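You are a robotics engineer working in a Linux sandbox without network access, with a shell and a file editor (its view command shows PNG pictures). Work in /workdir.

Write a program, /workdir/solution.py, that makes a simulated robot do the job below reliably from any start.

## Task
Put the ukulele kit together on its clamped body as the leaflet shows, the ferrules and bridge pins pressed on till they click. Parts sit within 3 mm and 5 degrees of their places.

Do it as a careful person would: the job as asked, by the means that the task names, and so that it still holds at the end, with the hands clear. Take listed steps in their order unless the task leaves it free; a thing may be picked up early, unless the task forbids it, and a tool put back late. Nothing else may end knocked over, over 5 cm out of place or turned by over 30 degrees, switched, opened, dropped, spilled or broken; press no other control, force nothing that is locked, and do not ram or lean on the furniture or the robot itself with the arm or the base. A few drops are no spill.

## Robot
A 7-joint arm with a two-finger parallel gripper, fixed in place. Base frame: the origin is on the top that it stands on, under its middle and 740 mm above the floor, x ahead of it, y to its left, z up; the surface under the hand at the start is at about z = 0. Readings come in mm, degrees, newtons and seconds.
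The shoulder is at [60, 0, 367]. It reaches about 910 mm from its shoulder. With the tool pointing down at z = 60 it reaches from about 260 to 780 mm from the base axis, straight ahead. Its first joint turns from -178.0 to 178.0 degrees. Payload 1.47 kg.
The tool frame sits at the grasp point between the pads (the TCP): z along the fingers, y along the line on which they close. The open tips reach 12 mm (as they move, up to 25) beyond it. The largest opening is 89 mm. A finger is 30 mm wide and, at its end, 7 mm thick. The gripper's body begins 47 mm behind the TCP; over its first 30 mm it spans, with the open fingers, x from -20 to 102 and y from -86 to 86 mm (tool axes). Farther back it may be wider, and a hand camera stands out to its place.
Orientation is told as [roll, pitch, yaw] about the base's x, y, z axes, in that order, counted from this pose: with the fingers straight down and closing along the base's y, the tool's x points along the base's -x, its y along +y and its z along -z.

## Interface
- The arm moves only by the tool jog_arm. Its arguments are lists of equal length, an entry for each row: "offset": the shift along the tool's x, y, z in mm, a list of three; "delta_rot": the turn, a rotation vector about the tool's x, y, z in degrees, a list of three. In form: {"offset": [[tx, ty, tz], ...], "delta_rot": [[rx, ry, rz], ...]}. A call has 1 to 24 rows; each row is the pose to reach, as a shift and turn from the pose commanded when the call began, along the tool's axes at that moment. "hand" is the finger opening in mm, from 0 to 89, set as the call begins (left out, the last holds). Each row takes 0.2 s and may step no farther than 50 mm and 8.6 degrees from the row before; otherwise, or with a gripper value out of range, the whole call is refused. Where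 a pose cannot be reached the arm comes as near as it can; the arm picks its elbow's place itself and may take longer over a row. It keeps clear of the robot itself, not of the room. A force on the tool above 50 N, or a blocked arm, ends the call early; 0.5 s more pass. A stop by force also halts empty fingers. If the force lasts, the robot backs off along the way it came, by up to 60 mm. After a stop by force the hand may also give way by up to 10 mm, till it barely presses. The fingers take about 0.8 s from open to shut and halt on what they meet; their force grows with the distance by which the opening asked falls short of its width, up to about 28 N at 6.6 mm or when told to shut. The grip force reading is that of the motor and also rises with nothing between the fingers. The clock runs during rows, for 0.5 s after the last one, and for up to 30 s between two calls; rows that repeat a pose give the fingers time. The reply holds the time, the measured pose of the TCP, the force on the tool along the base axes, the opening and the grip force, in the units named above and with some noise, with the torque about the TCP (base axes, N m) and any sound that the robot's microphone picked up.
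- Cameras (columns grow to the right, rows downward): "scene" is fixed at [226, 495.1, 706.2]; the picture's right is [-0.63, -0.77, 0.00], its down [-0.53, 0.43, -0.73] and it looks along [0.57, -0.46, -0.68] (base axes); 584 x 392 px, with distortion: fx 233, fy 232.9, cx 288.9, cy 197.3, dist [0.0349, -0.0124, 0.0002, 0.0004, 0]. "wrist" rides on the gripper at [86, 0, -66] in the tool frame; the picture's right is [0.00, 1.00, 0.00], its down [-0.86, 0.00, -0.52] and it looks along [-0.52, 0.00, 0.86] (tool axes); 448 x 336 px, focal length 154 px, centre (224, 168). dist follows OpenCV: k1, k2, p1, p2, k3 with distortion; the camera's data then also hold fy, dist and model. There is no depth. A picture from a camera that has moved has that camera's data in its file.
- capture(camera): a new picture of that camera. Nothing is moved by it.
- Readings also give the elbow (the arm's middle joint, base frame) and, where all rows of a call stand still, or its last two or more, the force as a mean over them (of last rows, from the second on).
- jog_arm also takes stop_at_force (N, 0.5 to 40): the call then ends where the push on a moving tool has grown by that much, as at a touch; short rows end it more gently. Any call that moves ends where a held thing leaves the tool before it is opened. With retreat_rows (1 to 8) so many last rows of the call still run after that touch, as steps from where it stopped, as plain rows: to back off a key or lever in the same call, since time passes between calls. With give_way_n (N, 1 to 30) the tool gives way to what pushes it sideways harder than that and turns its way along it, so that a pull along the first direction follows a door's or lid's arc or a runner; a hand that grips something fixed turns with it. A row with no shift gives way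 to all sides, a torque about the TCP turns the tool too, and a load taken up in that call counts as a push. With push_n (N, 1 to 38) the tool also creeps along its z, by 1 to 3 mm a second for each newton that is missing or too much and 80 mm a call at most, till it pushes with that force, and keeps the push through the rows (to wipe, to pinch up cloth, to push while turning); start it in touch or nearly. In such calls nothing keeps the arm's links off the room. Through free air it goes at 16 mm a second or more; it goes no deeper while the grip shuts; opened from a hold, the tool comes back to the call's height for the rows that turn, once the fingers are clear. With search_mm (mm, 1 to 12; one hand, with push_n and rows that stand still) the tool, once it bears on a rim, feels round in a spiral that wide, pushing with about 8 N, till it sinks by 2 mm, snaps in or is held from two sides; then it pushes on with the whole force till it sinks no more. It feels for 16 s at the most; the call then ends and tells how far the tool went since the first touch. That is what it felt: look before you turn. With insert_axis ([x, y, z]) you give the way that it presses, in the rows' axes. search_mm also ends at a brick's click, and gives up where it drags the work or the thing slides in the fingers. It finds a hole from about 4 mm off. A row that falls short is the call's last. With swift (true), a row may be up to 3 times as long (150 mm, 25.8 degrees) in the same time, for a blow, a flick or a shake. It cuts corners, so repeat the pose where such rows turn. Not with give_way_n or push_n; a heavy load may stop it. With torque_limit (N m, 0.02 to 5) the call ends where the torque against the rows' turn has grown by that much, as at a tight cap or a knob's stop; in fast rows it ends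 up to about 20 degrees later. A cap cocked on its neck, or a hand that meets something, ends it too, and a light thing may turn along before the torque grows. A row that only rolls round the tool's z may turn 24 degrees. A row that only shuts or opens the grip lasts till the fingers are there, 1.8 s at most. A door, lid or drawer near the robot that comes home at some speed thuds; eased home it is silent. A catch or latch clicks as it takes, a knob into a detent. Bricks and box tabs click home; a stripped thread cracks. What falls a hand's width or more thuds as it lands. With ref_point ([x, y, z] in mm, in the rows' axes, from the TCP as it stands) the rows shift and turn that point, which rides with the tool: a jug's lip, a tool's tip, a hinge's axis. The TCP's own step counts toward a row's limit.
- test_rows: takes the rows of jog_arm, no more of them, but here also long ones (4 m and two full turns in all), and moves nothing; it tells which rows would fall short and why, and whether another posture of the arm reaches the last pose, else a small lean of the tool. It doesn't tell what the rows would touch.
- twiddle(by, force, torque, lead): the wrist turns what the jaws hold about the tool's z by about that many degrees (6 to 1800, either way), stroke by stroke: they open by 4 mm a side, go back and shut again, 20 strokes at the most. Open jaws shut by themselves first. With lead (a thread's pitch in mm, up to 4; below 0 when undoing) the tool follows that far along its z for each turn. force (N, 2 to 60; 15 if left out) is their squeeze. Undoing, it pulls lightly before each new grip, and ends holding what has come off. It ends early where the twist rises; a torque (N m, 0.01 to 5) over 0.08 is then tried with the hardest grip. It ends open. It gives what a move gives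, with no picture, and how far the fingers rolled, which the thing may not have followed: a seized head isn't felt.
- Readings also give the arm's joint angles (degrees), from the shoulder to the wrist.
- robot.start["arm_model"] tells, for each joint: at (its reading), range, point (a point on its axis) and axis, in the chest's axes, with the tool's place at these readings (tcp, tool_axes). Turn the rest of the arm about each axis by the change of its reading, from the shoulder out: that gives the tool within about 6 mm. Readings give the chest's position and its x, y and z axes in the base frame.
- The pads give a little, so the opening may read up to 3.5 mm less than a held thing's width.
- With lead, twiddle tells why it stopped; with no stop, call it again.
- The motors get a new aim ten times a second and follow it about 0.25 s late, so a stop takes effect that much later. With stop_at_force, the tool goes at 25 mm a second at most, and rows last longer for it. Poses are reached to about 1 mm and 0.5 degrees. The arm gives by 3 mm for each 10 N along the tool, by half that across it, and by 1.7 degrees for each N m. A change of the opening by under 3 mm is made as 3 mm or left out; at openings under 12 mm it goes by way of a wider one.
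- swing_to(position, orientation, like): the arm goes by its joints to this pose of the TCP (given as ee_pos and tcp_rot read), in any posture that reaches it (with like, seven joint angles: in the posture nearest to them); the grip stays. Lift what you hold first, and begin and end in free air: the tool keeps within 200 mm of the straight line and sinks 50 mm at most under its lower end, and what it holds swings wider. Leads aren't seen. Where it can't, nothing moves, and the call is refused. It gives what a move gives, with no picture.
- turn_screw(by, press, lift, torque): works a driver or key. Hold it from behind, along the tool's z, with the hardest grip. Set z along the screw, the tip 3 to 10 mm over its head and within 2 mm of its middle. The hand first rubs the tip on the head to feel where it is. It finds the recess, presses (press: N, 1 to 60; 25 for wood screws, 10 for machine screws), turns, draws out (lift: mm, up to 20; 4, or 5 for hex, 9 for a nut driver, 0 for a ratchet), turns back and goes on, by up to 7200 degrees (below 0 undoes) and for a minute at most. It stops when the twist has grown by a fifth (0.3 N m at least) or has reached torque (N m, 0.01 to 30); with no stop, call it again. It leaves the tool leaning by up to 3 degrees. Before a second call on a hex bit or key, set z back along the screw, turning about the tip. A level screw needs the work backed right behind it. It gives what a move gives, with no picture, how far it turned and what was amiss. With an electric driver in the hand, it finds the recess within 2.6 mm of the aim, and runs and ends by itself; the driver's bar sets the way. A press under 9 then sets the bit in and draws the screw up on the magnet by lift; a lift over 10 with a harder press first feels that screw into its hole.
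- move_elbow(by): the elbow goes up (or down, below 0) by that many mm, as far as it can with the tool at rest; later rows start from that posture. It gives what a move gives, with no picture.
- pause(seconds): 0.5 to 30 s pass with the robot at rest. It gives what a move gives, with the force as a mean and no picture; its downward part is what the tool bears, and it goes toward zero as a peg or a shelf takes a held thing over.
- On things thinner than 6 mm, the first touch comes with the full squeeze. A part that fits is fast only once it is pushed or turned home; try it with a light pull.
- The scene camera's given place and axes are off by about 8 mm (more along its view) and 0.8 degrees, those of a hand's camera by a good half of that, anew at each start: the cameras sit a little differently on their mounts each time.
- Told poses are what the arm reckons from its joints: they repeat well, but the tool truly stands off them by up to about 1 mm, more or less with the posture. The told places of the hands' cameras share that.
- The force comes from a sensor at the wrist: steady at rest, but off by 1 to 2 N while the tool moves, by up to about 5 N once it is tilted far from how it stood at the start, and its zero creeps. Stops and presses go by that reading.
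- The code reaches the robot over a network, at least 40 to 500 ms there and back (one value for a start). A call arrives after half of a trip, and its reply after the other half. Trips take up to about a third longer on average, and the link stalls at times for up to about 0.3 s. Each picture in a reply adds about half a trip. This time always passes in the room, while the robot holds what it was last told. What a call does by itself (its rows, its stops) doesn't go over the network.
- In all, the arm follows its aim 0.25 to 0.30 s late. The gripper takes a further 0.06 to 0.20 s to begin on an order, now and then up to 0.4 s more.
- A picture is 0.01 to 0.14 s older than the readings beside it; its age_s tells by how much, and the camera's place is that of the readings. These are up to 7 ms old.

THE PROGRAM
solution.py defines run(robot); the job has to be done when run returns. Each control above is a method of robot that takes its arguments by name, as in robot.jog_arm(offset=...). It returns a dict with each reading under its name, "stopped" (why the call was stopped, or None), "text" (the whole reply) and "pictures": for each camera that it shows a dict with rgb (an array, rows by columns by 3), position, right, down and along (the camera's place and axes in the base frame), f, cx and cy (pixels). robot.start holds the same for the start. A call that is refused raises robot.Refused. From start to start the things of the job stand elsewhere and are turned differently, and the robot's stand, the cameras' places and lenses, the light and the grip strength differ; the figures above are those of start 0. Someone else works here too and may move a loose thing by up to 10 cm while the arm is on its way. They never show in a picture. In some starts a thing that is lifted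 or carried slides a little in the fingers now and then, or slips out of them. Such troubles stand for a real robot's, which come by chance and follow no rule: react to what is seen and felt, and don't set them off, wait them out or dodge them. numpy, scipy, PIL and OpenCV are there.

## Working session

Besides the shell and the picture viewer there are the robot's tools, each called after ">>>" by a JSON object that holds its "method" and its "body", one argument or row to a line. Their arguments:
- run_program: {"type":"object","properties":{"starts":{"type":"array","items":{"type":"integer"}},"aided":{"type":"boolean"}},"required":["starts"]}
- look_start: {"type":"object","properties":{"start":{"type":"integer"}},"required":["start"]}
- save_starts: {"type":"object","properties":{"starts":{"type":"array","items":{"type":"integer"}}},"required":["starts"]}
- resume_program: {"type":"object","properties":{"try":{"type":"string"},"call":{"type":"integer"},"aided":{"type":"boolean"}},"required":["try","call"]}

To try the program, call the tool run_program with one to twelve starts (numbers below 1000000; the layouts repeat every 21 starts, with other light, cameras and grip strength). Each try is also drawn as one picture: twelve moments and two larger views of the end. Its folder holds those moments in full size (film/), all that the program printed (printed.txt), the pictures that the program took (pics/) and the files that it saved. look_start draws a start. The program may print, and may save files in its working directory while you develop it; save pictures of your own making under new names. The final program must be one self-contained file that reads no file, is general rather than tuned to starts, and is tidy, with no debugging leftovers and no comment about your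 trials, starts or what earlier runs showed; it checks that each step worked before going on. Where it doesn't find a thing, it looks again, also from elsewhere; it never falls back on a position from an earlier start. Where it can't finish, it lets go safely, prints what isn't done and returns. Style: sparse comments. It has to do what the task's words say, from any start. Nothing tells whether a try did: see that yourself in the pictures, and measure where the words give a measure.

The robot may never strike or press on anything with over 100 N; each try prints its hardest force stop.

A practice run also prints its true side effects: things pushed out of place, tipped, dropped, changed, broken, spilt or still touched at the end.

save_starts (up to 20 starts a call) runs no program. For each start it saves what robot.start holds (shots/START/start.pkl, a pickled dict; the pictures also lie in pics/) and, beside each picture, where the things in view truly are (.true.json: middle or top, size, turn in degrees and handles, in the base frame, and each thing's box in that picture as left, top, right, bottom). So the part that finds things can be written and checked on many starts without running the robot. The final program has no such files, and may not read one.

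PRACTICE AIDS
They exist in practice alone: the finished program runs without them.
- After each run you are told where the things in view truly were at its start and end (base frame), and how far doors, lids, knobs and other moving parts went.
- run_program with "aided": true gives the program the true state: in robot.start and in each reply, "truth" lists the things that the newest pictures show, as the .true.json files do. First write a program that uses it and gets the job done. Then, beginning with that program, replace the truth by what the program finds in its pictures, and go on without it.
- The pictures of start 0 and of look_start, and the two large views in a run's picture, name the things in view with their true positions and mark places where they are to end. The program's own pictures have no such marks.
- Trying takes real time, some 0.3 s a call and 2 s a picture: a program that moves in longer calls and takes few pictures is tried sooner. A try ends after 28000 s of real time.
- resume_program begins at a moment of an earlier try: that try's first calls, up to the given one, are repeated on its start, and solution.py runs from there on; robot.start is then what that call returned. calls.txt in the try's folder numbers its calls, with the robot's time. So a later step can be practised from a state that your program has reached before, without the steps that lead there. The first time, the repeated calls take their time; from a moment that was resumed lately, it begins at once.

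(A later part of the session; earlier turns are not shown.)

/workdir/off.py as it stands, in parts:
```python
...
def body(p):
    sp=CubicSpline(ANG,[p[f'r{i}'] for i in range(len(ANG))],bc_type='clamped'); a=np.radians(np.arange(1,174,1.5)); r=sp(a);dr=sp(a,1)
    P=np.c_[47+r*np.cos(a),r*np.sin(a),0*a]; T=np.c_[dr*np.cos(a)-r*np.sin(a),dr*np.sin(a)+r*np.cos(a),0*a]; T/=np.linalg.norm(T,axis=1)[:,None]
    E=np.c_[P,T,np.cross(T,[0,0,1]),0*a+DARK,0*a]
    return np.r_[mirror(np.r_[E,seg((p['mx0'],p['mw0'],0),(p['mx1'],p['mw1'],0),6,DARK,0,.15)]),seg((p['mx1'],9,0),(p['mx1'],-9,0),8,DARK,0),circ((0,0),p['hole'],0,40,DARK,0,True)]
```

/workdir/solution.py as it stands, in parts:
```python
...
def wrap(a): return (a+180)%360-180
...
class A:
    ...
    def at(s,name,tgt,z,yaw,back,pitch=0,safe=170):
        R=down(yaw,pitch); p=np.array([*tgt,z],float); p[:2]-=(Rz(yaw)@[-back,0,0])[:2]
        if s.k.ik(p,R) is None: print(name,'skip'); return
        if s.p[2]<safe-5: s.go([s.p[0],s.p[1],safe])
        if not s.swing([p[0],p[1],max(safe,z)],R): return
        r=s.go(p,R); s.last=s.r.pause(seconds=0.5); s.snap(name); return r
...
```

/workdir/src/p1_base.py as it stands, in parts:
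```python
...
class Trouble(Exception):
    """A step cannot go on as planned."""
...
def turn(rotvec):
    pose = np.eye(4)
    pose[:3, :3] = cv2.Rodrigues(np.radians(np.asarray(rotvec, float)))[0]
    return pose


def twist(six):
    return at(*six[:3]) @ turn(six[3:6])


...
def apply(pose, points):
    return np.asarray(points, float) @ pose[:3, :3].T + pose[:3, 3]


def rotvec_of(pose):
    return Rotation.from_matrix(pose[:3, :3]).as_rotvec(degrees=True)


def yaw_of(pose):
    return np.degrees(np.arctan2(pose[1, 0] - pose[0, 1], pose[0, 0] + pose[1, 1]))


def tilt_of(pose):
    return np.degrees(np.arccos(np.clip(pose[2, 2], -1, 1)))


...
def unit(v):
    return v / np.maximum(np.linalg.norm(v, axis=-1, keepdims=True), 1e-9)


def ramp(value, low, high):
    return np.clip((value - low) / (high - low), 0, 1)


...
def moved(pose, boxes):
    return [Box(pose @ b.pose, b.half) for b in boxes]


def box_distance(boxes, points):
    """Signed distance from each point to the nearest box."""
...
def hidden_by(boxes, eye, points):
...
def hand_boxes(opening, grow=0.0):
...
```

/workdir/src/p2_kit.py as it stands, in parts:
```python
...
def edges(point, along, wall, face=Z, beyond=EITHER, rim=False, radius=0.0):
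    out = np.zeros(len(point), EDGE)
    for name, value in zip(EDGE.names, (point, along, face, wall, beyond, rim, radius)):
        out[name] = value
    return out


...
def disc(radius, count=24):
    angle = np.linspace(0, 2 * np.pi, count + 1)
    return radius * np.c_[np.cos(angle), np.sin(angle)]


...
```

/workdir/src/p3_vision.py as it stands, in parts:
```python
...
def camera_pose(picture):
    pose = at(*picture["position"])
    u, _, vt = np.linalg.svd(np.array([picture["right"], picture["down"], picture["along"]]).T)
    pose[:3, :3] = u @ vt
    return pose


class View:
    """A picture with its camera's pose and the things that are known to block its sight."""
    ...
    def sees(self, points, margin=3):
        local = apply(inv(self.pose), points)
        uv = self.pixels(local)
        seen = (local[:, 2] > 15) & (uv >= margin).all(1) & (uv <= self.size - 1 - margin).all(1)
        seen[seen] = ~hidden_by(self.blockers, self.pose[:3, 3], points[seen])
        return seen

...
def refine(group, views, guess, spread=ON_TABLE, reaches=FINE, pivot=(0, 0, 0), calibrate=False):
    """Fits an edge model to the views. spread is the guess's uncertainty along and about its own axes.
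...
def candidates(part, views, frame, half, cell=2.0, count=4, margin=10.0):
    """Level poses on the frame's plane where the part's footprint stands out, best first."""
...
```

```bash
cd /workdir
cat > src/p4_arm.py <<'E'

# ---------------------------------------------------------------- moving

SHOULDER = np.array([60.0, 0.0, 367.0])
OWN_BOXES = [box((-140, 137), (-130, 221), (80, 100)), box((-100, 100), (-100, 100), (0, 80)),
             box((10, 110), (-50, 50), (100, 430)), box((-135, -65), (135, 205), (100, 1200))]
WRIST_BOXES = [box((40, 112), (-25, 25), (-100, -50)), box((-42, 42), (-42, 42), (-280, -150))]


def cloud(boxes, step=14.0):
    """Points on the boxes' surfaces."""
    out = []
    for b in boxes:
        axes = [np.linspace(-1, 1, int(min(2 * h / step, 12)) + 2) for h in b.half]
        grid = np.stack(np.meshgrid(*axes), -1).reshape(-1, 3)
        out.append(apply(b.pose, grid[np.abs(grid).max(1) == 1] * b.half))
    return np.concatenate(out)


def hand_cloud(opening):
    palm, *fingers = hand_boxes(opening)
    return np.r_[cloud(fingers, 9), cloud([palm] + WRIST_BOXES, 30)]


def polar(pose, near=180.0):
    """Bearing, radius, height, yaw counted from the bearing, and lean of a tool pose."""
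    dx, dy, _ = pose[:3, 3] - SHOULDER
    bearing, yaw = np.degrees(np.arctan2(dy, dx)), yaw_of(pose @ DOWN)
    lean = rotvec_of(at(yaw=-yaw) @ pose @ DOWN)
    return np.array([bearing, np.hypot(dx, dy), pose[2, 3], near + wrap(yaw - bearing - near), *lean[:2]])


def unpolar(p):
    return at(*SHOULDER[:2], 0, p[0]) @ at(p[1], 0, p[2], p[3]) @ turn([p[4], p[5], 0]) @ DOWN


def strain(pose):
    """0 for a comfortable tool pose, more towards the arm's limits, infinite beyond them."""
    wrist = apply(pose, -247 * Z) - SHOULDER
    radius = np.hypot(*wrist[:2])
    stretch, roll = np.hypot(radius - 76, wrist[2]), abs(polar(pose)[3] - 180)
    if stretch > 644 or radius < 168 or roll > 168:
        return np.inf
    return 3 * ramp(stretch, 615, 644) + 3 * ramp(radius, 205, 168) + 3 * ramp(roll, 135, 168)


def clearance(boxes, points, pose):
    world = apply(pose, points)
    middle = (world.min(0) + world.max(0)) / 2
    reach = np.linalg.norm(world - middle, axis=1).max() + 40
    near = [b for b in boxes if box_distance([b], middle[None])[0] < reach]
    return min(world[:, 2].min(), box_distance(near, world).min())


def gap(a, b):
    """Distance and angle between two poses."""
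    step = inv(a) @ b
    return np.linalg.norm(step[:3, 3]), np.linalg.norm(rotvec_of(step))


def straight(a, b, step=40.0):
    change = inv(a) @ b
    shift, rotvec = change[:3, 3], rotvec_of(change)
    count = int(max(np.linalg.norm(shift) / step, np.linalg.norm(rotvec) / 8)) + 1
    return [a @ twist(np.r_[shift, rotvec] * k / count) for k in range(1, count + 1)]


def arcs(corners):
    """Rows along straight lines in polar space, which keep the last joint within its range."""
    rows = []
    for a, b in zip(corners, corners[1:]):
        d = b - a
        length = np.linalg.norm([np.radians(d[0]) * max(a[1], b[1]), d[1], d[2]])
        angle = max(abs(d[0] + d[3]) + np.hypot(d[4], d[5]), abs(d[0]))
        if length > 0.05 or angle > 0.05:
            count = int(max(length / 42, angle / 8)) + 1
            rows += [unpolar(a + d * k / count) for k in range(1, count + 1)]
    return rows


class Arm:
    def __init__(self, robot):
        self.robot = robot
        self.reading = robot.start
        self.aim = self.pose
        self.correction = np.eye(4)
        self.mounts = [inv(self.pose) @ camera_pose(robot.start["pictures"]["wrist"])]
        self.heard = []

    @property
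    def pose(self):
        pose = at(*self.reading["ee_pos"])
        pose[:3, :3] = Rotation.from_euler("xyz", self.reading["tcp_rot"], degrees=True).as_matrix()
        return pose @ DOWN

    @property
    def width(self):
        return self.reading["width"]

    @property
    def force(self):
        return np.array(self.reading["contact_force"])

    @property
    def told_mount(self):
        first = self.mounts[0]
        changes = [np.r_[m[:3, 3], rotvec_of(m)] for m in (inv(first) @ m for m in self.mounts)]
        return first @ twist(np.median(changes, axis=0))

    @property
    def mount(self):
        return self.told_mount @ self.correction

    def take(self, reading):
        self.reading = reading
        self.heard += [line for line in reading["text"].splitlines() if "click" in line]
        distance, angle = gap(self.aim, self.pose)
        return distance < 3 and angle < 1.5

    def rows_for(self, poses):
        steps = [inv(self.aim) @ pose for pose in poses]
        return {"offset": [s[:3, 3].round(3).tolist() for s in steps],
                "delta_rot": [rotvec_of(s).round(4).tolist() for s in steps]}

    def jog(self, poses, **options):
        """Runs through the poses; False if the arm was stopped or fell short."""
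        while poses:
            count = min(len(poses), 20 if any(gap(self.aim, p)[1] > 160 for p in poses[:24]) else 24)
            rows, self.aim, poses = self.rows_for(poses[:count]), poses[count - 1], poses[count:]
            arrived = self.take(self.robot.jog_arm(**rows, **options))
            if self.reading["stopped"] or not arrived:
                self.aim = self.pose
                return False
        return True

    def line(self, goal, step=40.0, **options):
        return self.jog(straight(self.aim, goal, step), **options)

    def shift(self, offset, step=40.0, **options):
        return self.line(at(*offset) @ self.aim, step, **options)

    def wait(self, seconds=0.5):
        self.take(self.robot.pause(seconds=seconds))

    def fingers(self, opening):
        self.jog([self.aim] * 3, hand=float(opening))
        for _ in range(5):
            before = self.width
            self.wait()
            if abs(self.width - before) < 0.15:
                break

    def here(self):
        return polar(self.aim, 180 - self.reading["joint angles"][6])

    def can_follow(self, corners):
        poses = []
        for a, b in zip(corners, corners[1:]):
            count = int(max(abs(b[0] - a[0]) / 30, abs(b[0] + b[3] - a[0] - a[3]) / 60)) + 1
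            poses += [unpolar(a + (b - a) * k / count) for k in range(1, count + 1)]
        try:
            return "every row is in reach" in self.robot.test_rows(**self.rows_for(poses[:24]))["text"]
        except self.robot.Refused:
            return True

    def route(self, goal, boxes, points):
        """The lowest clear way to the goal, as polar corners."""
        a, b = self.here(), polar(goal)
        ends = [clearance(boxes, points, pose) for pose in (self.aim, goal)]
        lowest = min((points @ pose[2, :3]).min() for pose in (self.aim, goal))
        far = np.linalg.norm(self.aim[:2, 3] - goal[:2, 3]) > 110
        base = max(a[2], b[2], 100 - lowest if far else 0)
        best = None
        for rise, middle in itertools.product((0, 25, 60, 110, 170), (None, 330)):
            high = [np.r_[p[:2], base + rise, p[3:]] for p in (a, b)]
            if middle:
                high.insert(1, np.r_[(a[0] + b[0]) / 2, middle, base + rise, (a[3] + b[3]) / 2, 0, 0])
            corners = [a, *high, b]
            room = min([clearance(boxes, points, pose) for pose in arcs(corners)] + ends)
            if room >= min(15, min(ends) - 0.5):
                return corners
            if best is None or room > best[0]:
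                best = room, corners
        if best[0] < min(2, min(ends) - 5):
            raise Trouble("there is no clear way")
        return best[1]

    def travel(self, goal, boxes, points):
        if not self.jog(arcs(self.route(goal, boxes, points)) + [goal]):
            self.straighten()
            if not self.jog(arcs(self.route(goal, boxes, points)) + [goal]):
                raise Trouble("the arm could not get there")
        self.straighten()

    def straighten(self):
        """Brings the elbow back up when it has drifted to the side."""
        joints = self.reading["joint angles"]
        if abs(joints[2]) > 40 and abs(joints[6]) < 160:
            self.take(self.robot.move_elbow(by=400))

    def settle(self, goal, point=(0, 0, 0), within=0.25, hop=8.0):
        """Lands on the goal from above. The joints stick, so each correction needs a run-up."""
        aim = goal
        for _ in range(6):
            if not self.jog(straight(self.aim, at(z=hop) @ aim) + straight(at(z=hop) @ aim, aim, 4) + [aim] * 2):
                return False
            miss = apply(goal, point) - apply(self.pose, point)
            spin = wrap(yaw_of(goal @ DOWN) - yaw_of(self.pose @ DOWN))
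            if np.hypot(*miss[:2]) <= within and abs(miss[2]) < 0.7 and abs(spin) < 0.35:
                break
            centre = apply(aim, point)
            aim = at(*(centre + 0.8 * miss), spin * (abs(spin) > 0.25)) @ at(*-centre) @ aim
        return True

    def look(self):
        view = View(self.robot.capture(camera="wrist")["pictures"]["wrist"], self.correction)
        self.mounts.append(inv(self.pose) @ view.told)
        view.tool = view.told @ inv(self.told_mount)
        view.opening = self.width
        view.blockers = moved(view.pose @ inv(self.mount), hand_boxes(self.width, 1.5))
        return view

E
cat > src/p5_job.py <<'E'

# ---------------------------------------------------------------- the job

# Behind the jig stand the leaflet, leaning back, and the wall.
BACKDROP = [box((-440, 200), (0, 200), (-20, 300), at(0, 175, -66) @ turn(X * -27)),
            box((-1000, 1000), (430, 600), (-66, 1200))]


class Bench:
    """Knows where things are, and looks for them."""

    def __init__(self, robot):
        self.robot = robot
        self.arm = Arm(robot)
        self.body = None
        self.where = {}
        self.load = []

    def obstacles(self, without=None):
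        boxes = list(OWN_BOXES)
        if self.body is not None:
            boxes += moved(self.body, BODY.boxes + BACKDROP)
        for key, (part, pose) in self.where.items():
            if key != without:
                boxes += moved(pose, part.boxes)
        return boxes

    def points(self, opening=None):
        hand = hand_cloud(self.arm.width if opening is None else opening)
        return np.r_[hand, cloud(self.load)] if self.load else hand

    def travel(self, goal):
        self.arm.travel(goal, self.obstacles(), self.points())

    def look(self):
        view = self.arm.look()
        view.blockers += OWN_BOXES[:3]
        return view

    def visit(self, options, room=10.0):
        """Goes to the cheapest of the (cost, tool pose) options that is clear and within reach."""
        here, boxes, points = self.arm.here(), self.obstacles(), self.points()
        ranked = sorted(((cost + strain(pose) + abs(polar(pose)[3] - here[3]) / 200, k)
                         for k, (cost, pose) in enumerate(options)))
        tests = 0
        for cost, k in ranked:
            pose = options[k][1]
            if cost == np.inf or tests > 12:
                break
            if clearance(boxes, points, pose) < room:
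                continue
            tests += 1
            try:
                if self.arm.can_follow(self.arm.route(pose, boxes, points)):
                    self.travel(pose)
                    return True
            except Trouble:
                continue
        return False

    def overlook(self, target, distance):
        """A picture of the target from about that far, as steep as the arm allows."""
        options, mount = [], self.arm.mount
        screens = OWN_BOXES + (moved(self.body, BODY.boxes[:2]) if self.body is not None else [])
        for yaw, pitch in itertools.product(range(0, 360, 20), (25, 12, 0, -15, -30)):
            tool = at(yaw=yaw) @ turn(Y * pitch) @ DOWN
            tool[:3, 3] = target - apply(tool @ mount, distance * unit(np.array([0, -0.25, 1])))
            eye = apply(tool, mount[:3, 3])
            hidden = hidden_by(screens, eye, target + 12 * Z + np.pad(disc(45, 6), ((0, 0), (0, 1)))).mean()
            options.append((abs(pitch - 12) / 15 + 6 * hidden, tool))
        return self.look() if self.visit(options, 25) else None

    def find_body(self):
        region = at(350, 0, BODY.lies_at), (500, 850)
        views = [View(self.robot.start["pictures"]["scene"])]
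        for spot in ((330, 0), (300, -350), (300, 350), None):
            for _, pose in candidates(BODY, views, *region, cell=3, count=3, margin=12):
                fit = refine(BODY.edges, views[-1:], pose, (10, 10, 5, 0.5, 0.5, 5))
                if fit.share > 0.7 and fit.count > 100:
                    self.body = at(*fit.pose[:2, 3], BODY.lies_at, yaw_of(fit.pose))
                    return
            if spot:
                view = self.overlook(np.array([*spot, 0.0]), 480)
                views = [view or View(self.robot.capture(camera="scene")["pictures"]["scene"])]
        raise Trouble("the ukulele's body was not found")

    def calibrate(self):
        """Measures how the hand camera sits on its mount, from views of the body all round."""
        middle = polar(self.body @ at(40, 0, 125) @ DOWN)
        middle[1] = np.clip(middle[1], 250, 620)
        rolls = [(50, 0), (115, 25), (180, 0), (180, -25), (245, 25), (310, 0)]
        views = []
        for roll, pitch in rolls[::1 if self.arm.here()[3] < 180 else -1]:
            options = [(k, at(z=rise) @ unpolar([*middle[:3], roll + aside, 0, pitch * share]))
                       for k, (share, rise, aside) in enumerate(itertools.product((1, 0.5), (0, 40), (0, -20, 20)))]
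            if self.visit(options, 15):
                views.append(self.look())
        if len(views) < 3:
            raise Trouble("the body could not be seen from enough sides")
        rough = self.body
        for view in views:
            _, guess = candidates(BODY, [view], self.body, (200, 140), count=1)[0]
            fit = refine(BODY.edges, [view], guess, (8, 8, 5, 0.5, 0.5, 3), WIDE)
            if fit.share > 0.7:
                rough = at(*fit.pose[:2, 3], BODY.lies_at, yaw_of(fit.pose))
                break
        fit = refine(BODY.edges, views, rough, (8, 8, 0.6, 0.15, 0.15, 3), (12, 10) + WIDE, calibrate=True)
        if fit.share < 0.7:
            raise Trouble("the hand camera could not be calibrated")
        self.body, self.arm.correction = fit.pose, fit.correction
        return views, fit

    def spot(self, part, views, centre, half):
        """The part's pose within the given region, or None."""
        frame = at(*centre[:2], part.lies_at, yaw_of(self.body))
        best = None
        for score, pose in candidates(part, views, frame, half):
            seeing = [v for v in views if v.sees(apply(pose, part.edges["point"])).mean() > 0.4]
            if score < 0.25 or not seeing:
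                continue
            seeing.sort(key=lambda v: np.linalg.norm(v.pose[:3, 3] - pose[:3, 3]))
            middle = np.r_[(np.min(part.outline, 0) + np.max(part.outline, 0)) / 2, 0]
            for flip in (0, 180):
                guess = pose @ at(*middle, flip) @ at(*-middle)
                fit = refine(part.edges, seeing[:1], guess, reaches=(5, 4) + FINE, pivot=middle)
                if fit.share > 0.6 and (best is None or score + fit.share > best[0]):
                    best = score + fit.share, fit.pose
        return best and best[1]

    def survey(self, parts):
        views = []
        for x, y in ((270, 40), (-120, -50), (-400, -30))[::1]:
            view = self.overlook(apply(self.body, (x, y, -65)), 360)
            views += [view] if view else []
        for part in parts:
            pose = self.spot(part, views, apply(self.body, (-80, 0, 0)), (600, 360))
            if pose is not None:
                self.where[part.name] = part, pose
        return views
E
cat > dev_survey.py <<'E'

def run(robot):
    import pickle,time
    np.set_printoptions(suppress=True,precision=2,linewidth=200)
    b=Bench(robot); b.find_body()
    b.arm.shift([0,0,max(0,330-b.arm.pose[2,3])])
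    views,fit=b.calibrate(); c=fit.correction
    print('cal',len(views),round(fit.share,2),c[:3,3],rotvec_of(c),'body',b.body[:3,3],round(yaw_of(b.body),2),round(tilt_of(b.body),2),b.arm.reading['joint angles'])
    sv=b.survey([NECK,FRETBOARD,BRIDGE,ROSETTE,HOLDER])
    for k,(p,T) in b.where.items(): print(k,(T@at(-139.8 if p is NECK else 0))[:3,3],round(yaw_of(T),1),end='; ')
    pickle.dump(dict(cal=[v.__dict__ for v in views],sv=[v.__dict__ for v in sv],body=b.body,c=c),open('d.pkl','wb'))
    print(b.arm.reading['joint angles'])
    b.arm.fingers(20); g=[(0,at(*apply(b.body,(60,0,40)),y)@DOWN) for y in range(0,360,45)]
    b.visit(g); b.arm.shift([0,0,-20],1,stop_at_force=2); b.arm.wait(); print('touch',b.arm.pose[2,3]-25.5,b.arm.force)
    b.arm.shift([0,0,40])
E
cat src/p[1-5]*.py dev_survey.py > solution.py
```

```text
(no output)
```

>>> {"method": "run_program", "body": {
  "starts": [1,11,13]
}}

```text
start 1: the program crashed; ended at 51 s after 30 calls; force stops 0; side effects: none; picture: runs/008_start1/film.png
truly, at the start (base frame, mm): ukulele neck middle [661.0, 104.0, 31.0], turned -141.0 degrees; fretboard middle [244.0, 131.0, 15.0], turned -124.0 degrees; bridge middle [429.0, 299.0, 5.0], turned -47.0 degrees; carved rosette middle [578.0, 287.0, 6.0], turned -171.0 degrees; bone nut middle [171.0, -396.0, 18.0], turned -58.0 degrees; bone saddle middle [191.0, -428.0, 19.0], turned -58.0 degrees; neck rest middle [658.0, 102.0, 14.0], turned -141.0 degrees; leaflet middle [681.0, -168.0, 133.0], turned -133.0 degrees
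truly, at the end (base frame, mm): ukulele neck middle [661.0, 104.0, 31.0], turned -141.0 degrees; fretboard middle [244.0, 131.0, 15.0], turned -124.0 degrees; bridge middle [429.0, 299.0, 5.0], turned -47.0 degrees; carved rosette middle [578.0, 287.0, 6.0], turned -171.0 degrees; bone nut middle [171.0, -396.0, 18.0], turned -58.0 degrees; bone saddle middle [191.0, -428.0, 19.0], turned -58.0 degrees; neck rest middle [658.0, 102.0, 14.0], turned -141.0 degrees; fretboard rest middle [245.0, 133.0, 6.0], turned -124.0 degrees
cal 6 1.0 [ 6.79 -1.26  7.03] [-0.3   0.01  0.02] body [302.69 -93.43  65.93] -135.06 0.05 [2.9, -37.2, -36.5, 169.3, -29.9, 46.2, 151.7]
neck [659.9  103.89  46.09] -140.7; fretboard [244.66 135.5   13.93] -124.1; bridge [428.4  299.36   9.02] -46.7; rosette [577.52 287.88  11.39] -135.1; parts holder [ 139.28 -346.41   12.96] -58.1; Traceback (most recent call last):
  File "<frozen runpy>", line 203, in _run_module_as_main
  File "<frozen runpy>", line 88, in _run_code
  File "solution.py", line 879, in run
    pickle.dump(dict(cal=[v.__dict__ for v in views],sv=[v.__dict__ for v in sv],body=b.body,c=c),open('d.pkl','wb'))
    ~~~~~~~~~~~^^^^^^^^^^^^^^^^^^^^^^^^^^^^^^^^^^^^^^^^^^^^^^^^^^^^^^^^^^^^^^^^^^^^^^^^^^^^^^^^^^^^^^^^^^^^^^^^^^^^^^
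_pickle.PicklingError: Can't pickle <class '<run_path>.Box'>: import of module '<run_path>' failed

start 11: the program crashed; ended at 41 s after 30 calls; force stops 0; side effects: none; picture: runs/008_start11/film.png
truly, at the start (base frame, mm): ukulele neck middle [465.0, -474.0, 31.0], turned 133.0 degrees; fretboard middle [531.0, -153.0, 15.0], turned 128.0 degrees; bridge middle [688.0, -286.0, 5.0], turned -99.0 degrees; carved rosette middle [727.0, -451.0, 6.0], turned 117.0 degrees; bone nut middle [180.0, 68.0, 18.0], turned -137.0 degrees; bone saddle middle [152.0, 42.0, 19.0], turned -137.0 degrees; bridge pin middle [304.0, 157.0, 14.0], turned 133.0 degrees; bridge pin middle [277.0, 186.0, 14.0], turned 133.0 degrees; bridge pin middle [278.0, 132.0, 14.0], turned 133.0 degrees; parts holder middle [222.0, 107.0, 8.0], turned 133.0 degrees
truly, at the end (base frame, mm): ukulele neck middle [465.0, -474.0, 31.0], turned 133.0 degrees; fretboard middle [531.0, -153.0, 15.0], turned 128.0 degrees; bridge middle [688.0, -286.0, 5.0], turned -99.0 degrees; carved rosette middle [727.0, -451.0, 6.0], turned 117.0 degrees; bone nut middle [180.0, 68.0, 18.0], turned -137.0 degrees; bone saddle middle [152.0, 42.0, 19.0], turned -137.0 degrees; neck rest middle [463.0, -472.0, 14.0], turned 133.0 degrees; leaflet middle [200.0, -485.0, 133.0], turned 138.0 degrees
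cal 6 0.99 [-0.7  -0.76 10.27] [ 0.06  0.22 -0.17] body [ 331.14 -161.08   65.72] 135.0 0.04 [-36.5, -22.6, 2.5, 164.2, 1.7, 38.5, -131.2]
neck [ 465.58 -475.67   45.01] 132.5; fretboard [ 530.9  -153.21   16.29] 128.3; bridge [ 688.6  -285.82    8.88] -98.4; rosette [ 727.78 -450.36   11.5 ] 135.0; parts holder [222.35 107.27  13.02] -137.0; Traceback (most recent call last):
  File "<frozen runpy>", line 203, in _run_module_as_main
  File "<frozen runpy>", line 88, in _run_code
  File "solution.py", line 879, in run
    pickle.dump(dict(cal=[v.__dict__ for v in views],sv=[v.__dict__ for v in sv],body=b.body,c=c),open('d.pkl','wb'))
    ~~~~~~~~~~~^^^^^^^^^^^^^^^^^^^^^^^^^^^^^^^^^^^^^^^^^^^^^^^^^^^^^^^^^^^^^^^^^^^^^^^^^^^^^^^^^^^^^^^^^^^^^^^^^^^^^^
_pickle.PicklingError: Can't pickle <class '<run_path>.Box'>: import of module '<run_path>' failed

start 13: the program crashed; ended at 43 s after 28 calls; force stops 0; side effects: none; picture: runs/008_start13/film.png
truly, at the start (base frame, mm): ukulele neck middle [383.0, -38.0, 31.0], turned -94.0 degrees; fretboard middle [97.0, -241.0, 15.0], turned -88.0 degrees; bridge middle [172.0, -10.0, 5.0], turned -21.0 degrees; carved rosette middle [248.0, 72.0, 6.0], turned -95.0 degrees; bone nut middle [294.0, -665.0, 18.0], turned 9.0 degrees; bone saddle middle [332.0, -659.0, 19.0], turned 9.0 degrees; brass ferrule middle [216.0, -658.0, 18.0], turned -81.0 degrees; brass ferrule middle [222.0, -697.0, 18.0], turned -81.0 degrees; brass ferrule middle [251.0, -652.0, 18.0], turned -81.0 degrees; brass ferrule middle [258.0, -691.0, 18.0], turned -81.0 degrees; leaflet middle [572.0, -270.0, 133.0], turned -94.0 degrees; neck rest middle [383.0, -40.0, 14.0], turned -94.0 degrees
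truly, at the end (base frame, mm): ukulele neck middle [383.0, -38.0, 31.0], turned -94.0 degrees; fretboard middle [97.0, -241.0, 15.0], turned -88.0 degrees; bridge middle [172.0, -10.0, 5.0], turned -21.0 degrees; carved rosette middle [248.0, 72.0, 6.0], turned -95.0 degrees; bone nut middle [294.0, -665.0, 18.0], turned 9.0 degrees; bone saddle middle [332.0, -659.0, 19.0], turned 9.0 degrees; brass ferrule middle [216.0, -658.0, 18.0], turned -81.0 degrees; brass ferrule middle [222.0, -697.0, 18.0], turned -81.0 degrees; brass ferrule middle [251.0, -652.0, 18.0], turned -81.0 degrees; brass ferrule middle [258.0, -691.0, 18.0], turned -81.0 degrees; neck rest middle [383.0, -40.0, 14.0], turned -94.0 degrees; leaflet middle [572.0, -270.0, 133.0], turned -94.0 degrees
cal 6 0.99 [-0.64  3.52 -7.86] [-0.04  0.01 -0.15] body [ 279.33 -401.83   65.75] -90.11 0.06 [-90.3, 18.4, 27.6, 120.1, -12.4, 44.2, -121.2]
neck [382.8  -36.23  45.58] -94.4; fretboard [  95.54 -235.67   14.36] -88.5; bridge [171.66  -9.73   9.3 ] -20.7; rosette [247.21  72.61  11.38] -90.1; parts holder [ 235.69 -674.16   13.33] 9.1; Traceback (most recent call last):
  File "<frozen runpy>", line 203, in _run_module_as_main
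  File "<frozen runpy>", line 88, in _run_code
  File "solution.py", line 879, in run
    pickle.dump(dict(cal=[v.__dict__ for v in views],sv=[v.__dict__ for v in sv],body=b.body,c=c),open('d.pkl','wb'))
    ~~~~~~~~~~~^^^^^^^^^^^^^^^^^^^^^^^^^^^^^^^^^^^^^^^^^^^^^^^^^^^^^^^^^^^^^^^^^^^^^^^^^^^^^^^^^^^^^^^^^^^^^^^^^^^^^^
_pickle.PicklingError: Can't pickle <class '<run_path>.Box'>: import of module '<run_path>' failed
```

```bash
cd /workdir && ls && cat build.sh && wc -l src/*.py && cat src/p1_base.py src/p2_kit.py
```

```text
ba.py
body18.pkl
build.sh
dev_survey.py
f1.py
f2.py
f3.py
jig0.pkl
kin.py
lib0.py
lib1.py
meas.py
mont.py
neck18.pkl
off.py
pics
runs
sc.py
shots
solution.py
src
start0
t1.py
v
vis.py
cd /workdir; cat src/p[0-9]*.py > solution.py; python3 -m py_compile solution.py && wc -l solution.py
  129 src/p1_base.py
  155 src/p2_kit.py
  223 src/p3_vision.py
  222 src/p4_arm.py
  139 src/p5_job.py
  868 total
"""Assembles the soprano ukulele kit in the leaflet's order.

Lengths are in mm and angles in degrees. A pose is a 4 x 4 matrix. Every part has its origin on its
top face. The body's origin is the middle of the sound hole, with x towards the tail.
"""
import itertools
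from collections import namedtuple

import cv2
import numpy as np
from scipy.interpolate import CubicSpline
from scipy.ndimage import gaussian_filter1d
from scipy.spatial.transform import Rotation

X, Y, Z = np.eye(3)


class Trouble(Exception):
    """A step cannot go on as planned."""


# ---------------------------------------------------------------- poses

def at(x=0.0, y=0.0, z=0.0, yaw=0.0):
    pose = turn(Z * yaw)
    pose[:3, 3] = x, y, z
    return pose


def turn(rotvec):
    pose = np.eye(4)
    pose[:3, :3] = cv2.Rodrigues(np.radians(np.asarray(rotvec, float)))[0]
    return pose


def twist(six):
    return at(*six[:3]) @ turn(six[3:6])


def inv(pose):
    out = np.eye(4)
    out[:3, :3] = pose[:3, :3].T
    out[:3, 3] = -pose[:3, 3] @ pose[:3, :3]
    return out


def apply(pose, points):
    return np.asarray(points, float) @ pose[:3, :3].T + pose[:3, 3]


def rotvec_of(pose):
    return Rotation.from_matrix(pose[:3, :3]).as_rotvec(degrees=True)


def yaw_of(pose):
    return np.degrees(np.arctan2(pose[1, 0] - pose[0, 1], pose[0, 0] + pose[1, 1]))


def tilt_of(pose):
    return np.degrees(np.arccos(np.clip(pose[2, 2], -1, 1)))


def levelled(pose):
    return at(*pose[:3, 3], yaw_of(pose))


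def wrap(angle):
    return (angle + 180) % 360 - 180


def unit(v):
    return v / np.maximum(np.linalg.norm(v, axis=-1, keepdims=True), 1e-9)


def ramp(value, low, high):
    return np.clip((value - low) / (high - low), 0, 1)


Box = namedtuple("Box", "pose half")


def box(x, y, z, pose=np.eye(4)):
    spans = np.array([x, y, z], float)
    return Box(pose @ at(*spans.mean(1)), np.abs(spans[:, 1] - spans[:, 0]) / 2)


def moved(pose, boxes):
    return [Box(pose @ b.pose, b.half) for b in boxes]


def box_distance(boxes, points):
    """Signed distance from each point to the nearest box."""
    nearest = np.full(len(points), np.inf)
    for b in boxes:
        out = np.abs((points - b.pose[:3, 3]) @ b.pose[:3, :3]) - b.half
        nearest = np.minimum(nearest, np.linalg.norm(np.maximum(out, 0), axis=1) + np.minimum(out.max(1), 0))
    return nearest


def hidden_by(boxes, eye, points):
    hidden = np.zeros(len(points), bool)
    for b in boxes:
        start = apply(inv(b.pose), eye)
        way = apply(inv(b.pose), points) - start + 1e-9
        near, far = (-b.half - start) / way, (b.half - start) / way
        enter, leave = np.minimum(near, far).max(1), np.maximum(near, far).min(1)
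        hidden |= (enter < leave) & (enter < 1) & (leave > 0)
    return hidden


# ---------------------------------------------------------------- the gripper

DOWN = turn(Y * 180)


def tip_depth(opening):
    """How far the fingertips reach beyond the TCP."""
    return np.interp(opening, [0, 8, 20, 30, 40, 60, 75, 89], [24.7, 25.2, 25.5, 25.2, 24.3, 21.0, 17.2, 12.3])


def hand_boxes(opening, grow=0.0):
    tip, half = tip_depth(opening), opening / 2
    boxes = [box((-40, 40), (-56, 56), (-150, -47))]
    for side in (1, -1):
        boxes += [box((-15, 15), (side * half, side * (half + 7)), (tip - 22, tip)),
                  box((-15, 15), (side * half, side * (half + 12)), (tip - 40, tip - 22)),
                  box((-18, 18), (side * half, side * (half + 37)), (tip - 75, tip - 40))]
    return [Box(b.pose, b.half + grow) for b in boxes]


# ---------------------------------------------------------------- edge models of the kit

EITHER, DARKER, LIGHTER = 0, 1, -1
# An edge sample lies between a face and a wall. It shows where just one of them is turned to the
# camera; a rim shows whenever its face does. A radius makes it the flank of a cylinder.
EDGE = np.dtype([("point", float, 3), ("along", float, 3), ("face", float, 3), ("wall", float, 3),
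                 ("beyond", int), ("rim", bool), ("radius", float)])


def edges(point, along, wall, face=Z, beyond=EITHER, rim=False, radius=0.0):
    out = np.zeros(len(point), EDGE)
    for name, value in zip(EDGE.names, (point, along, face, wall, beyond, rim, radius)):
        out[name] = value
    return out


def join(*groups):
    return np.concatenate(groups)


def mirrored(*groups):
    half = join(*groups)
    other = half.copy()
    for name in ("point", "along", "face", "wall"):
        other[name][:, 1] *= -1
    return join(half, other)


def placed(pose, group):
    out = group.copy()
    out["point"] = apply(pose, group["point"])
    for name in ("along", "face", "wall"):
        out[name] = group[name] @ pose[:3, :3].T
    return out


def line(a, b, step):
    a, b = np.array(a, float), np.array(b, float)
    length = np.linalg.norm(b - a)
    end = min(0.3, 1.5 / length)
    return a + np.outer(np.linspace(end, 1 - end, max(2, int(length / step))), b - a)


def path(corners, z=0.0, step=3.0, **kind):
    """Level edges with the part on their left."""
    out = []
    for a, b in zip(corners, corners[1:]):
        along = unit(np.array([b[0] - a[0], b[1] - a[1], 0.0]))
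        out.append(edges(line((*a, z), (*b, z), step), along, np.cross(along, Z), **kind))
    return join(*out)


def oblong(x0, x1, half):
    return [(x0, -half), (x1, -half), (x1, half), (x0, half), (x0, -half)]


def disc(radius, count=24):
    angle = np.linspace(0, 2 * np.pi, count + 1)
    return radius * np.c_[np.cos(angle), np.sin(angle)]


def ring(x, y, z, radius, count, inward=False, **kind):
    out = np.c_[disc(1, count)[:-1], np.zeros(count)]
    return edges(out * radius + (x, y, z), np.cross(Z, out), -out if inward else out, **kind)


def hole(x, y, z, radius, count=12):
    return ring(x, y, z, radius, count, inward=True, beyond=DARKER, rim=True)


def flanks(x, y, heights, radius, **kind):
    points = [(x, y, z) for z in heights]
    return join(*(edges(points, Z, X, radius=side * radius, **kind) for side in (1, -1)))


def block(half_x, half_y, height, step, **kind):
    corners = oblong(-half_x, half_x, half_y)
    uprights = [edges(line((x, y, 0), (x, y, -height), step), Z, np.sign(y) * Y, face=np.sign(x) * X, **kind)
                for x, y in corners[:4]]
    return join(path(corners, 0, step, **kind), path(corners, -height, step, face=-Z, **kind), *uprights)


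def body_outline():
    """Half of the soundboard's outline, from the tail to the mortise."""
    angles = [0, 8, 16, 25, 33, 41, 50, 60, 72, 85, 100, 115, 128, 138, 146, 153, 160, 167, 174, 180]
    radii = [117.4, 118.2, 119.9, 121.8, 121.5, 118.1, 110.0, 97.7, 79.8, 64.0, 55.6, 56.9, 68.3, 91.9,
             109.1, 117.2, 120.0, 120.1, 119.4, 118.9]
    angle = np.arange(0.5, 174, 1.5)
    radius = CubicSpline(angles, radii, bc_type="clamped")(angle)
    return np.c_[47 + radius * np.cos(np.radians(angle)), radius * np.sin(np.radians(angle))]


def both_sides(half):
    return np.r_[half, np.array(half)[::-1] * (1, -1)]


def body_edges():
    points = np.pad(body_outline(), ((0, 0), (0, 1)))
    along = unit(np.gradient(points, axis=0))
    return mirrored(edges(points, along, np.cross(along, Z), beyond=DARKER, rim=True))


# outline: footprint for the coarse search; tone: its colour; lies_at: height of the origin at rest.
Part = namedtuple("Part", "name edges outline tone lies_at boxes")

MORTISE = mirrored(path([(-72.5, 7.42), (-55.02, 11.46), (-55.02, 0)], step=2, beyond=DARKER, rim=True))
SOUND_HOLE = hole(0, 0, 0, 22.9, 40)
BODY = Part("body", join(body_edges(), MORTISE, SOUND_HOLE), both_sides(body_outline()), "spruce", 65.7,
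            [box((-72, 50), (-65, 65), (-66, 0)), box((50, 165), (-87, 87), (-66, 0)),
             box((0, 45), (-95, 95), (-66, -15)), box((-385, -72), (-42, 42), (-66, -57)),
             box((-372, -350), (-32, 32), (-66, -18))])

POSTS = [(x, y) for x in (-263.6, -221.5) for y in (17.1, -17.1)]
HEAD_TOP, POST_TOP = -7.0, 8.2
HEAD_HALF = [(-185, 19), (-197.3, 28), (-287.5, 31), (-296.5, 23), (-296.5, 0)]
HEAD = join(mirrored(path(HEAD_HALF, HEAD_TOP, 2.5)),
            *(ring(x, y, POST_TOP, 2.25, 10, beyond=DARKER, rim=True) for x, y in POSTS))
SHAFT = join(mirrored(path([(0, 21.5), (-178, 17.4)])),
             *(flanks(x, 0, (0.8, 1.6, 2.4), 2.4, beyond=DARKER) for x in (-26, -126)))
HEEL = mirrored(path([(17, 0), (17, 11), (0, 7), (0, 21.5)], step=2))
NECK = Part("neck", join(HEAD, SHAFT, HEEL), both_sides([(17, 11), (0, 7), (0, 21.5), (-178, 17.4)] + HEAD_HALF),
            "mahogany", 46.1,
            [box((-30, 17), (-21, 21), (-40, 0)), box((-185, -30), (-20, 20), (-20, 0)),
             box((-297, -185), (-31, 31), (-20, -7)), box((-275, -210), (-49, 49), (-30, -20))])

BOARD_CORNERS = [(-104.5, -17.5), (104.5, -22.4), (104.5, 22.4), (-104.5, 17.5), (-104.5, -17.5)]
BOARD_HOLES = join(hole(-58.6, 0, 0, 2.65, 16), hole(41.4, 0, 0, 2.65, 16))
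FRETBOARD = Part("fretboard", join(path(BOARD_CORNERS), BOARD_HOLES), BOARD_CORNERS, "rosewood", 16.6,
                 [box((-104, 104), (-21, 21), (-4.5, 0))])

PIN_HOLES = [(7.0, y) for y in (21, 7, -7, -21)]
SLOT = path(oblong(-9.35, -5.6, 27.5)[::-1], step=2.5, beyond=DARKER, rim=True)
DOWEL_HOLES = join(hole(0, 34, 0, 2.77), hole(0, -34, 0, 2.77))
BRIDGE_RIM = path(oblong(-15, 15, 42))
BRIDGE = Part("bridge", join(BRIDGE_RIM, DOWEL_HOLES, SLOT, *(hole(x, y, 0, 2.2, 10) for x, y in PIN_HOLES)),
              oblong(-15, 15, 42), "rosewood", 9.0, [box((-15, 15), (-42, 42), (-9, 0))])

ROSETTE = Part("rosette", join(ring(0, 0, 0, 26.85, 60), ring(0, 0, -4, 26.85, 60, face=-Z)), disc(27), "maple",
               11.6, [box((-22, 22), (-22, 22), (-11.6, 0))])

NUT = Part("nut", block(2.95, 17.45, 10.2, 1.5), oblong(-3, 3, 17.5), "bone", 10.2,
           [box((-3, 3), (-17.5, 17.5), (-10.2, 0))])
SADDLE = Part("saddle", block(1.45, 26.9, 12, 1.5), oblong(-1.5, 1.5, 27), "bone", 12.0,
              [box((-1.5, 1.5), (-27, 27), (-12, 0))])
FERRULE = Part("ferrule", hole(0, 0, 0, 3.28, 16), disc(7), "brass", 9.0, [box((-5, 5), (-5, 5), (-9, 0))])
PIN = Part("bridge pin", hole(0, 0, 0, 1.55, 12), disc(4), "bone", 18.8, [box((-3, 3), (-3, 3), (-18.8, 0))])

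INSET = path(oblong(46, 108, 36), 3.3, beyond=LIGHTER)
HOLDER = Part("parts holder", join(path(oblong(-114, 114, 42)), INSET), oblong(-114, 114, 42), "beech", 13.0,
              [box((-114, 114), (-42, 42), (-13, 0))])
IN_HOLDER = {"ferrule": [at(x, y, 9.1) for x in (-18, 18) for y in (20, -20)],
             "bridge pin": [at(x, y, 10.3) for x in (-58, -94) for y in (20, -20)],
             "nut": [at(58, 0, 10.2)], "saddle": [at(96, 0, 12)]}
```

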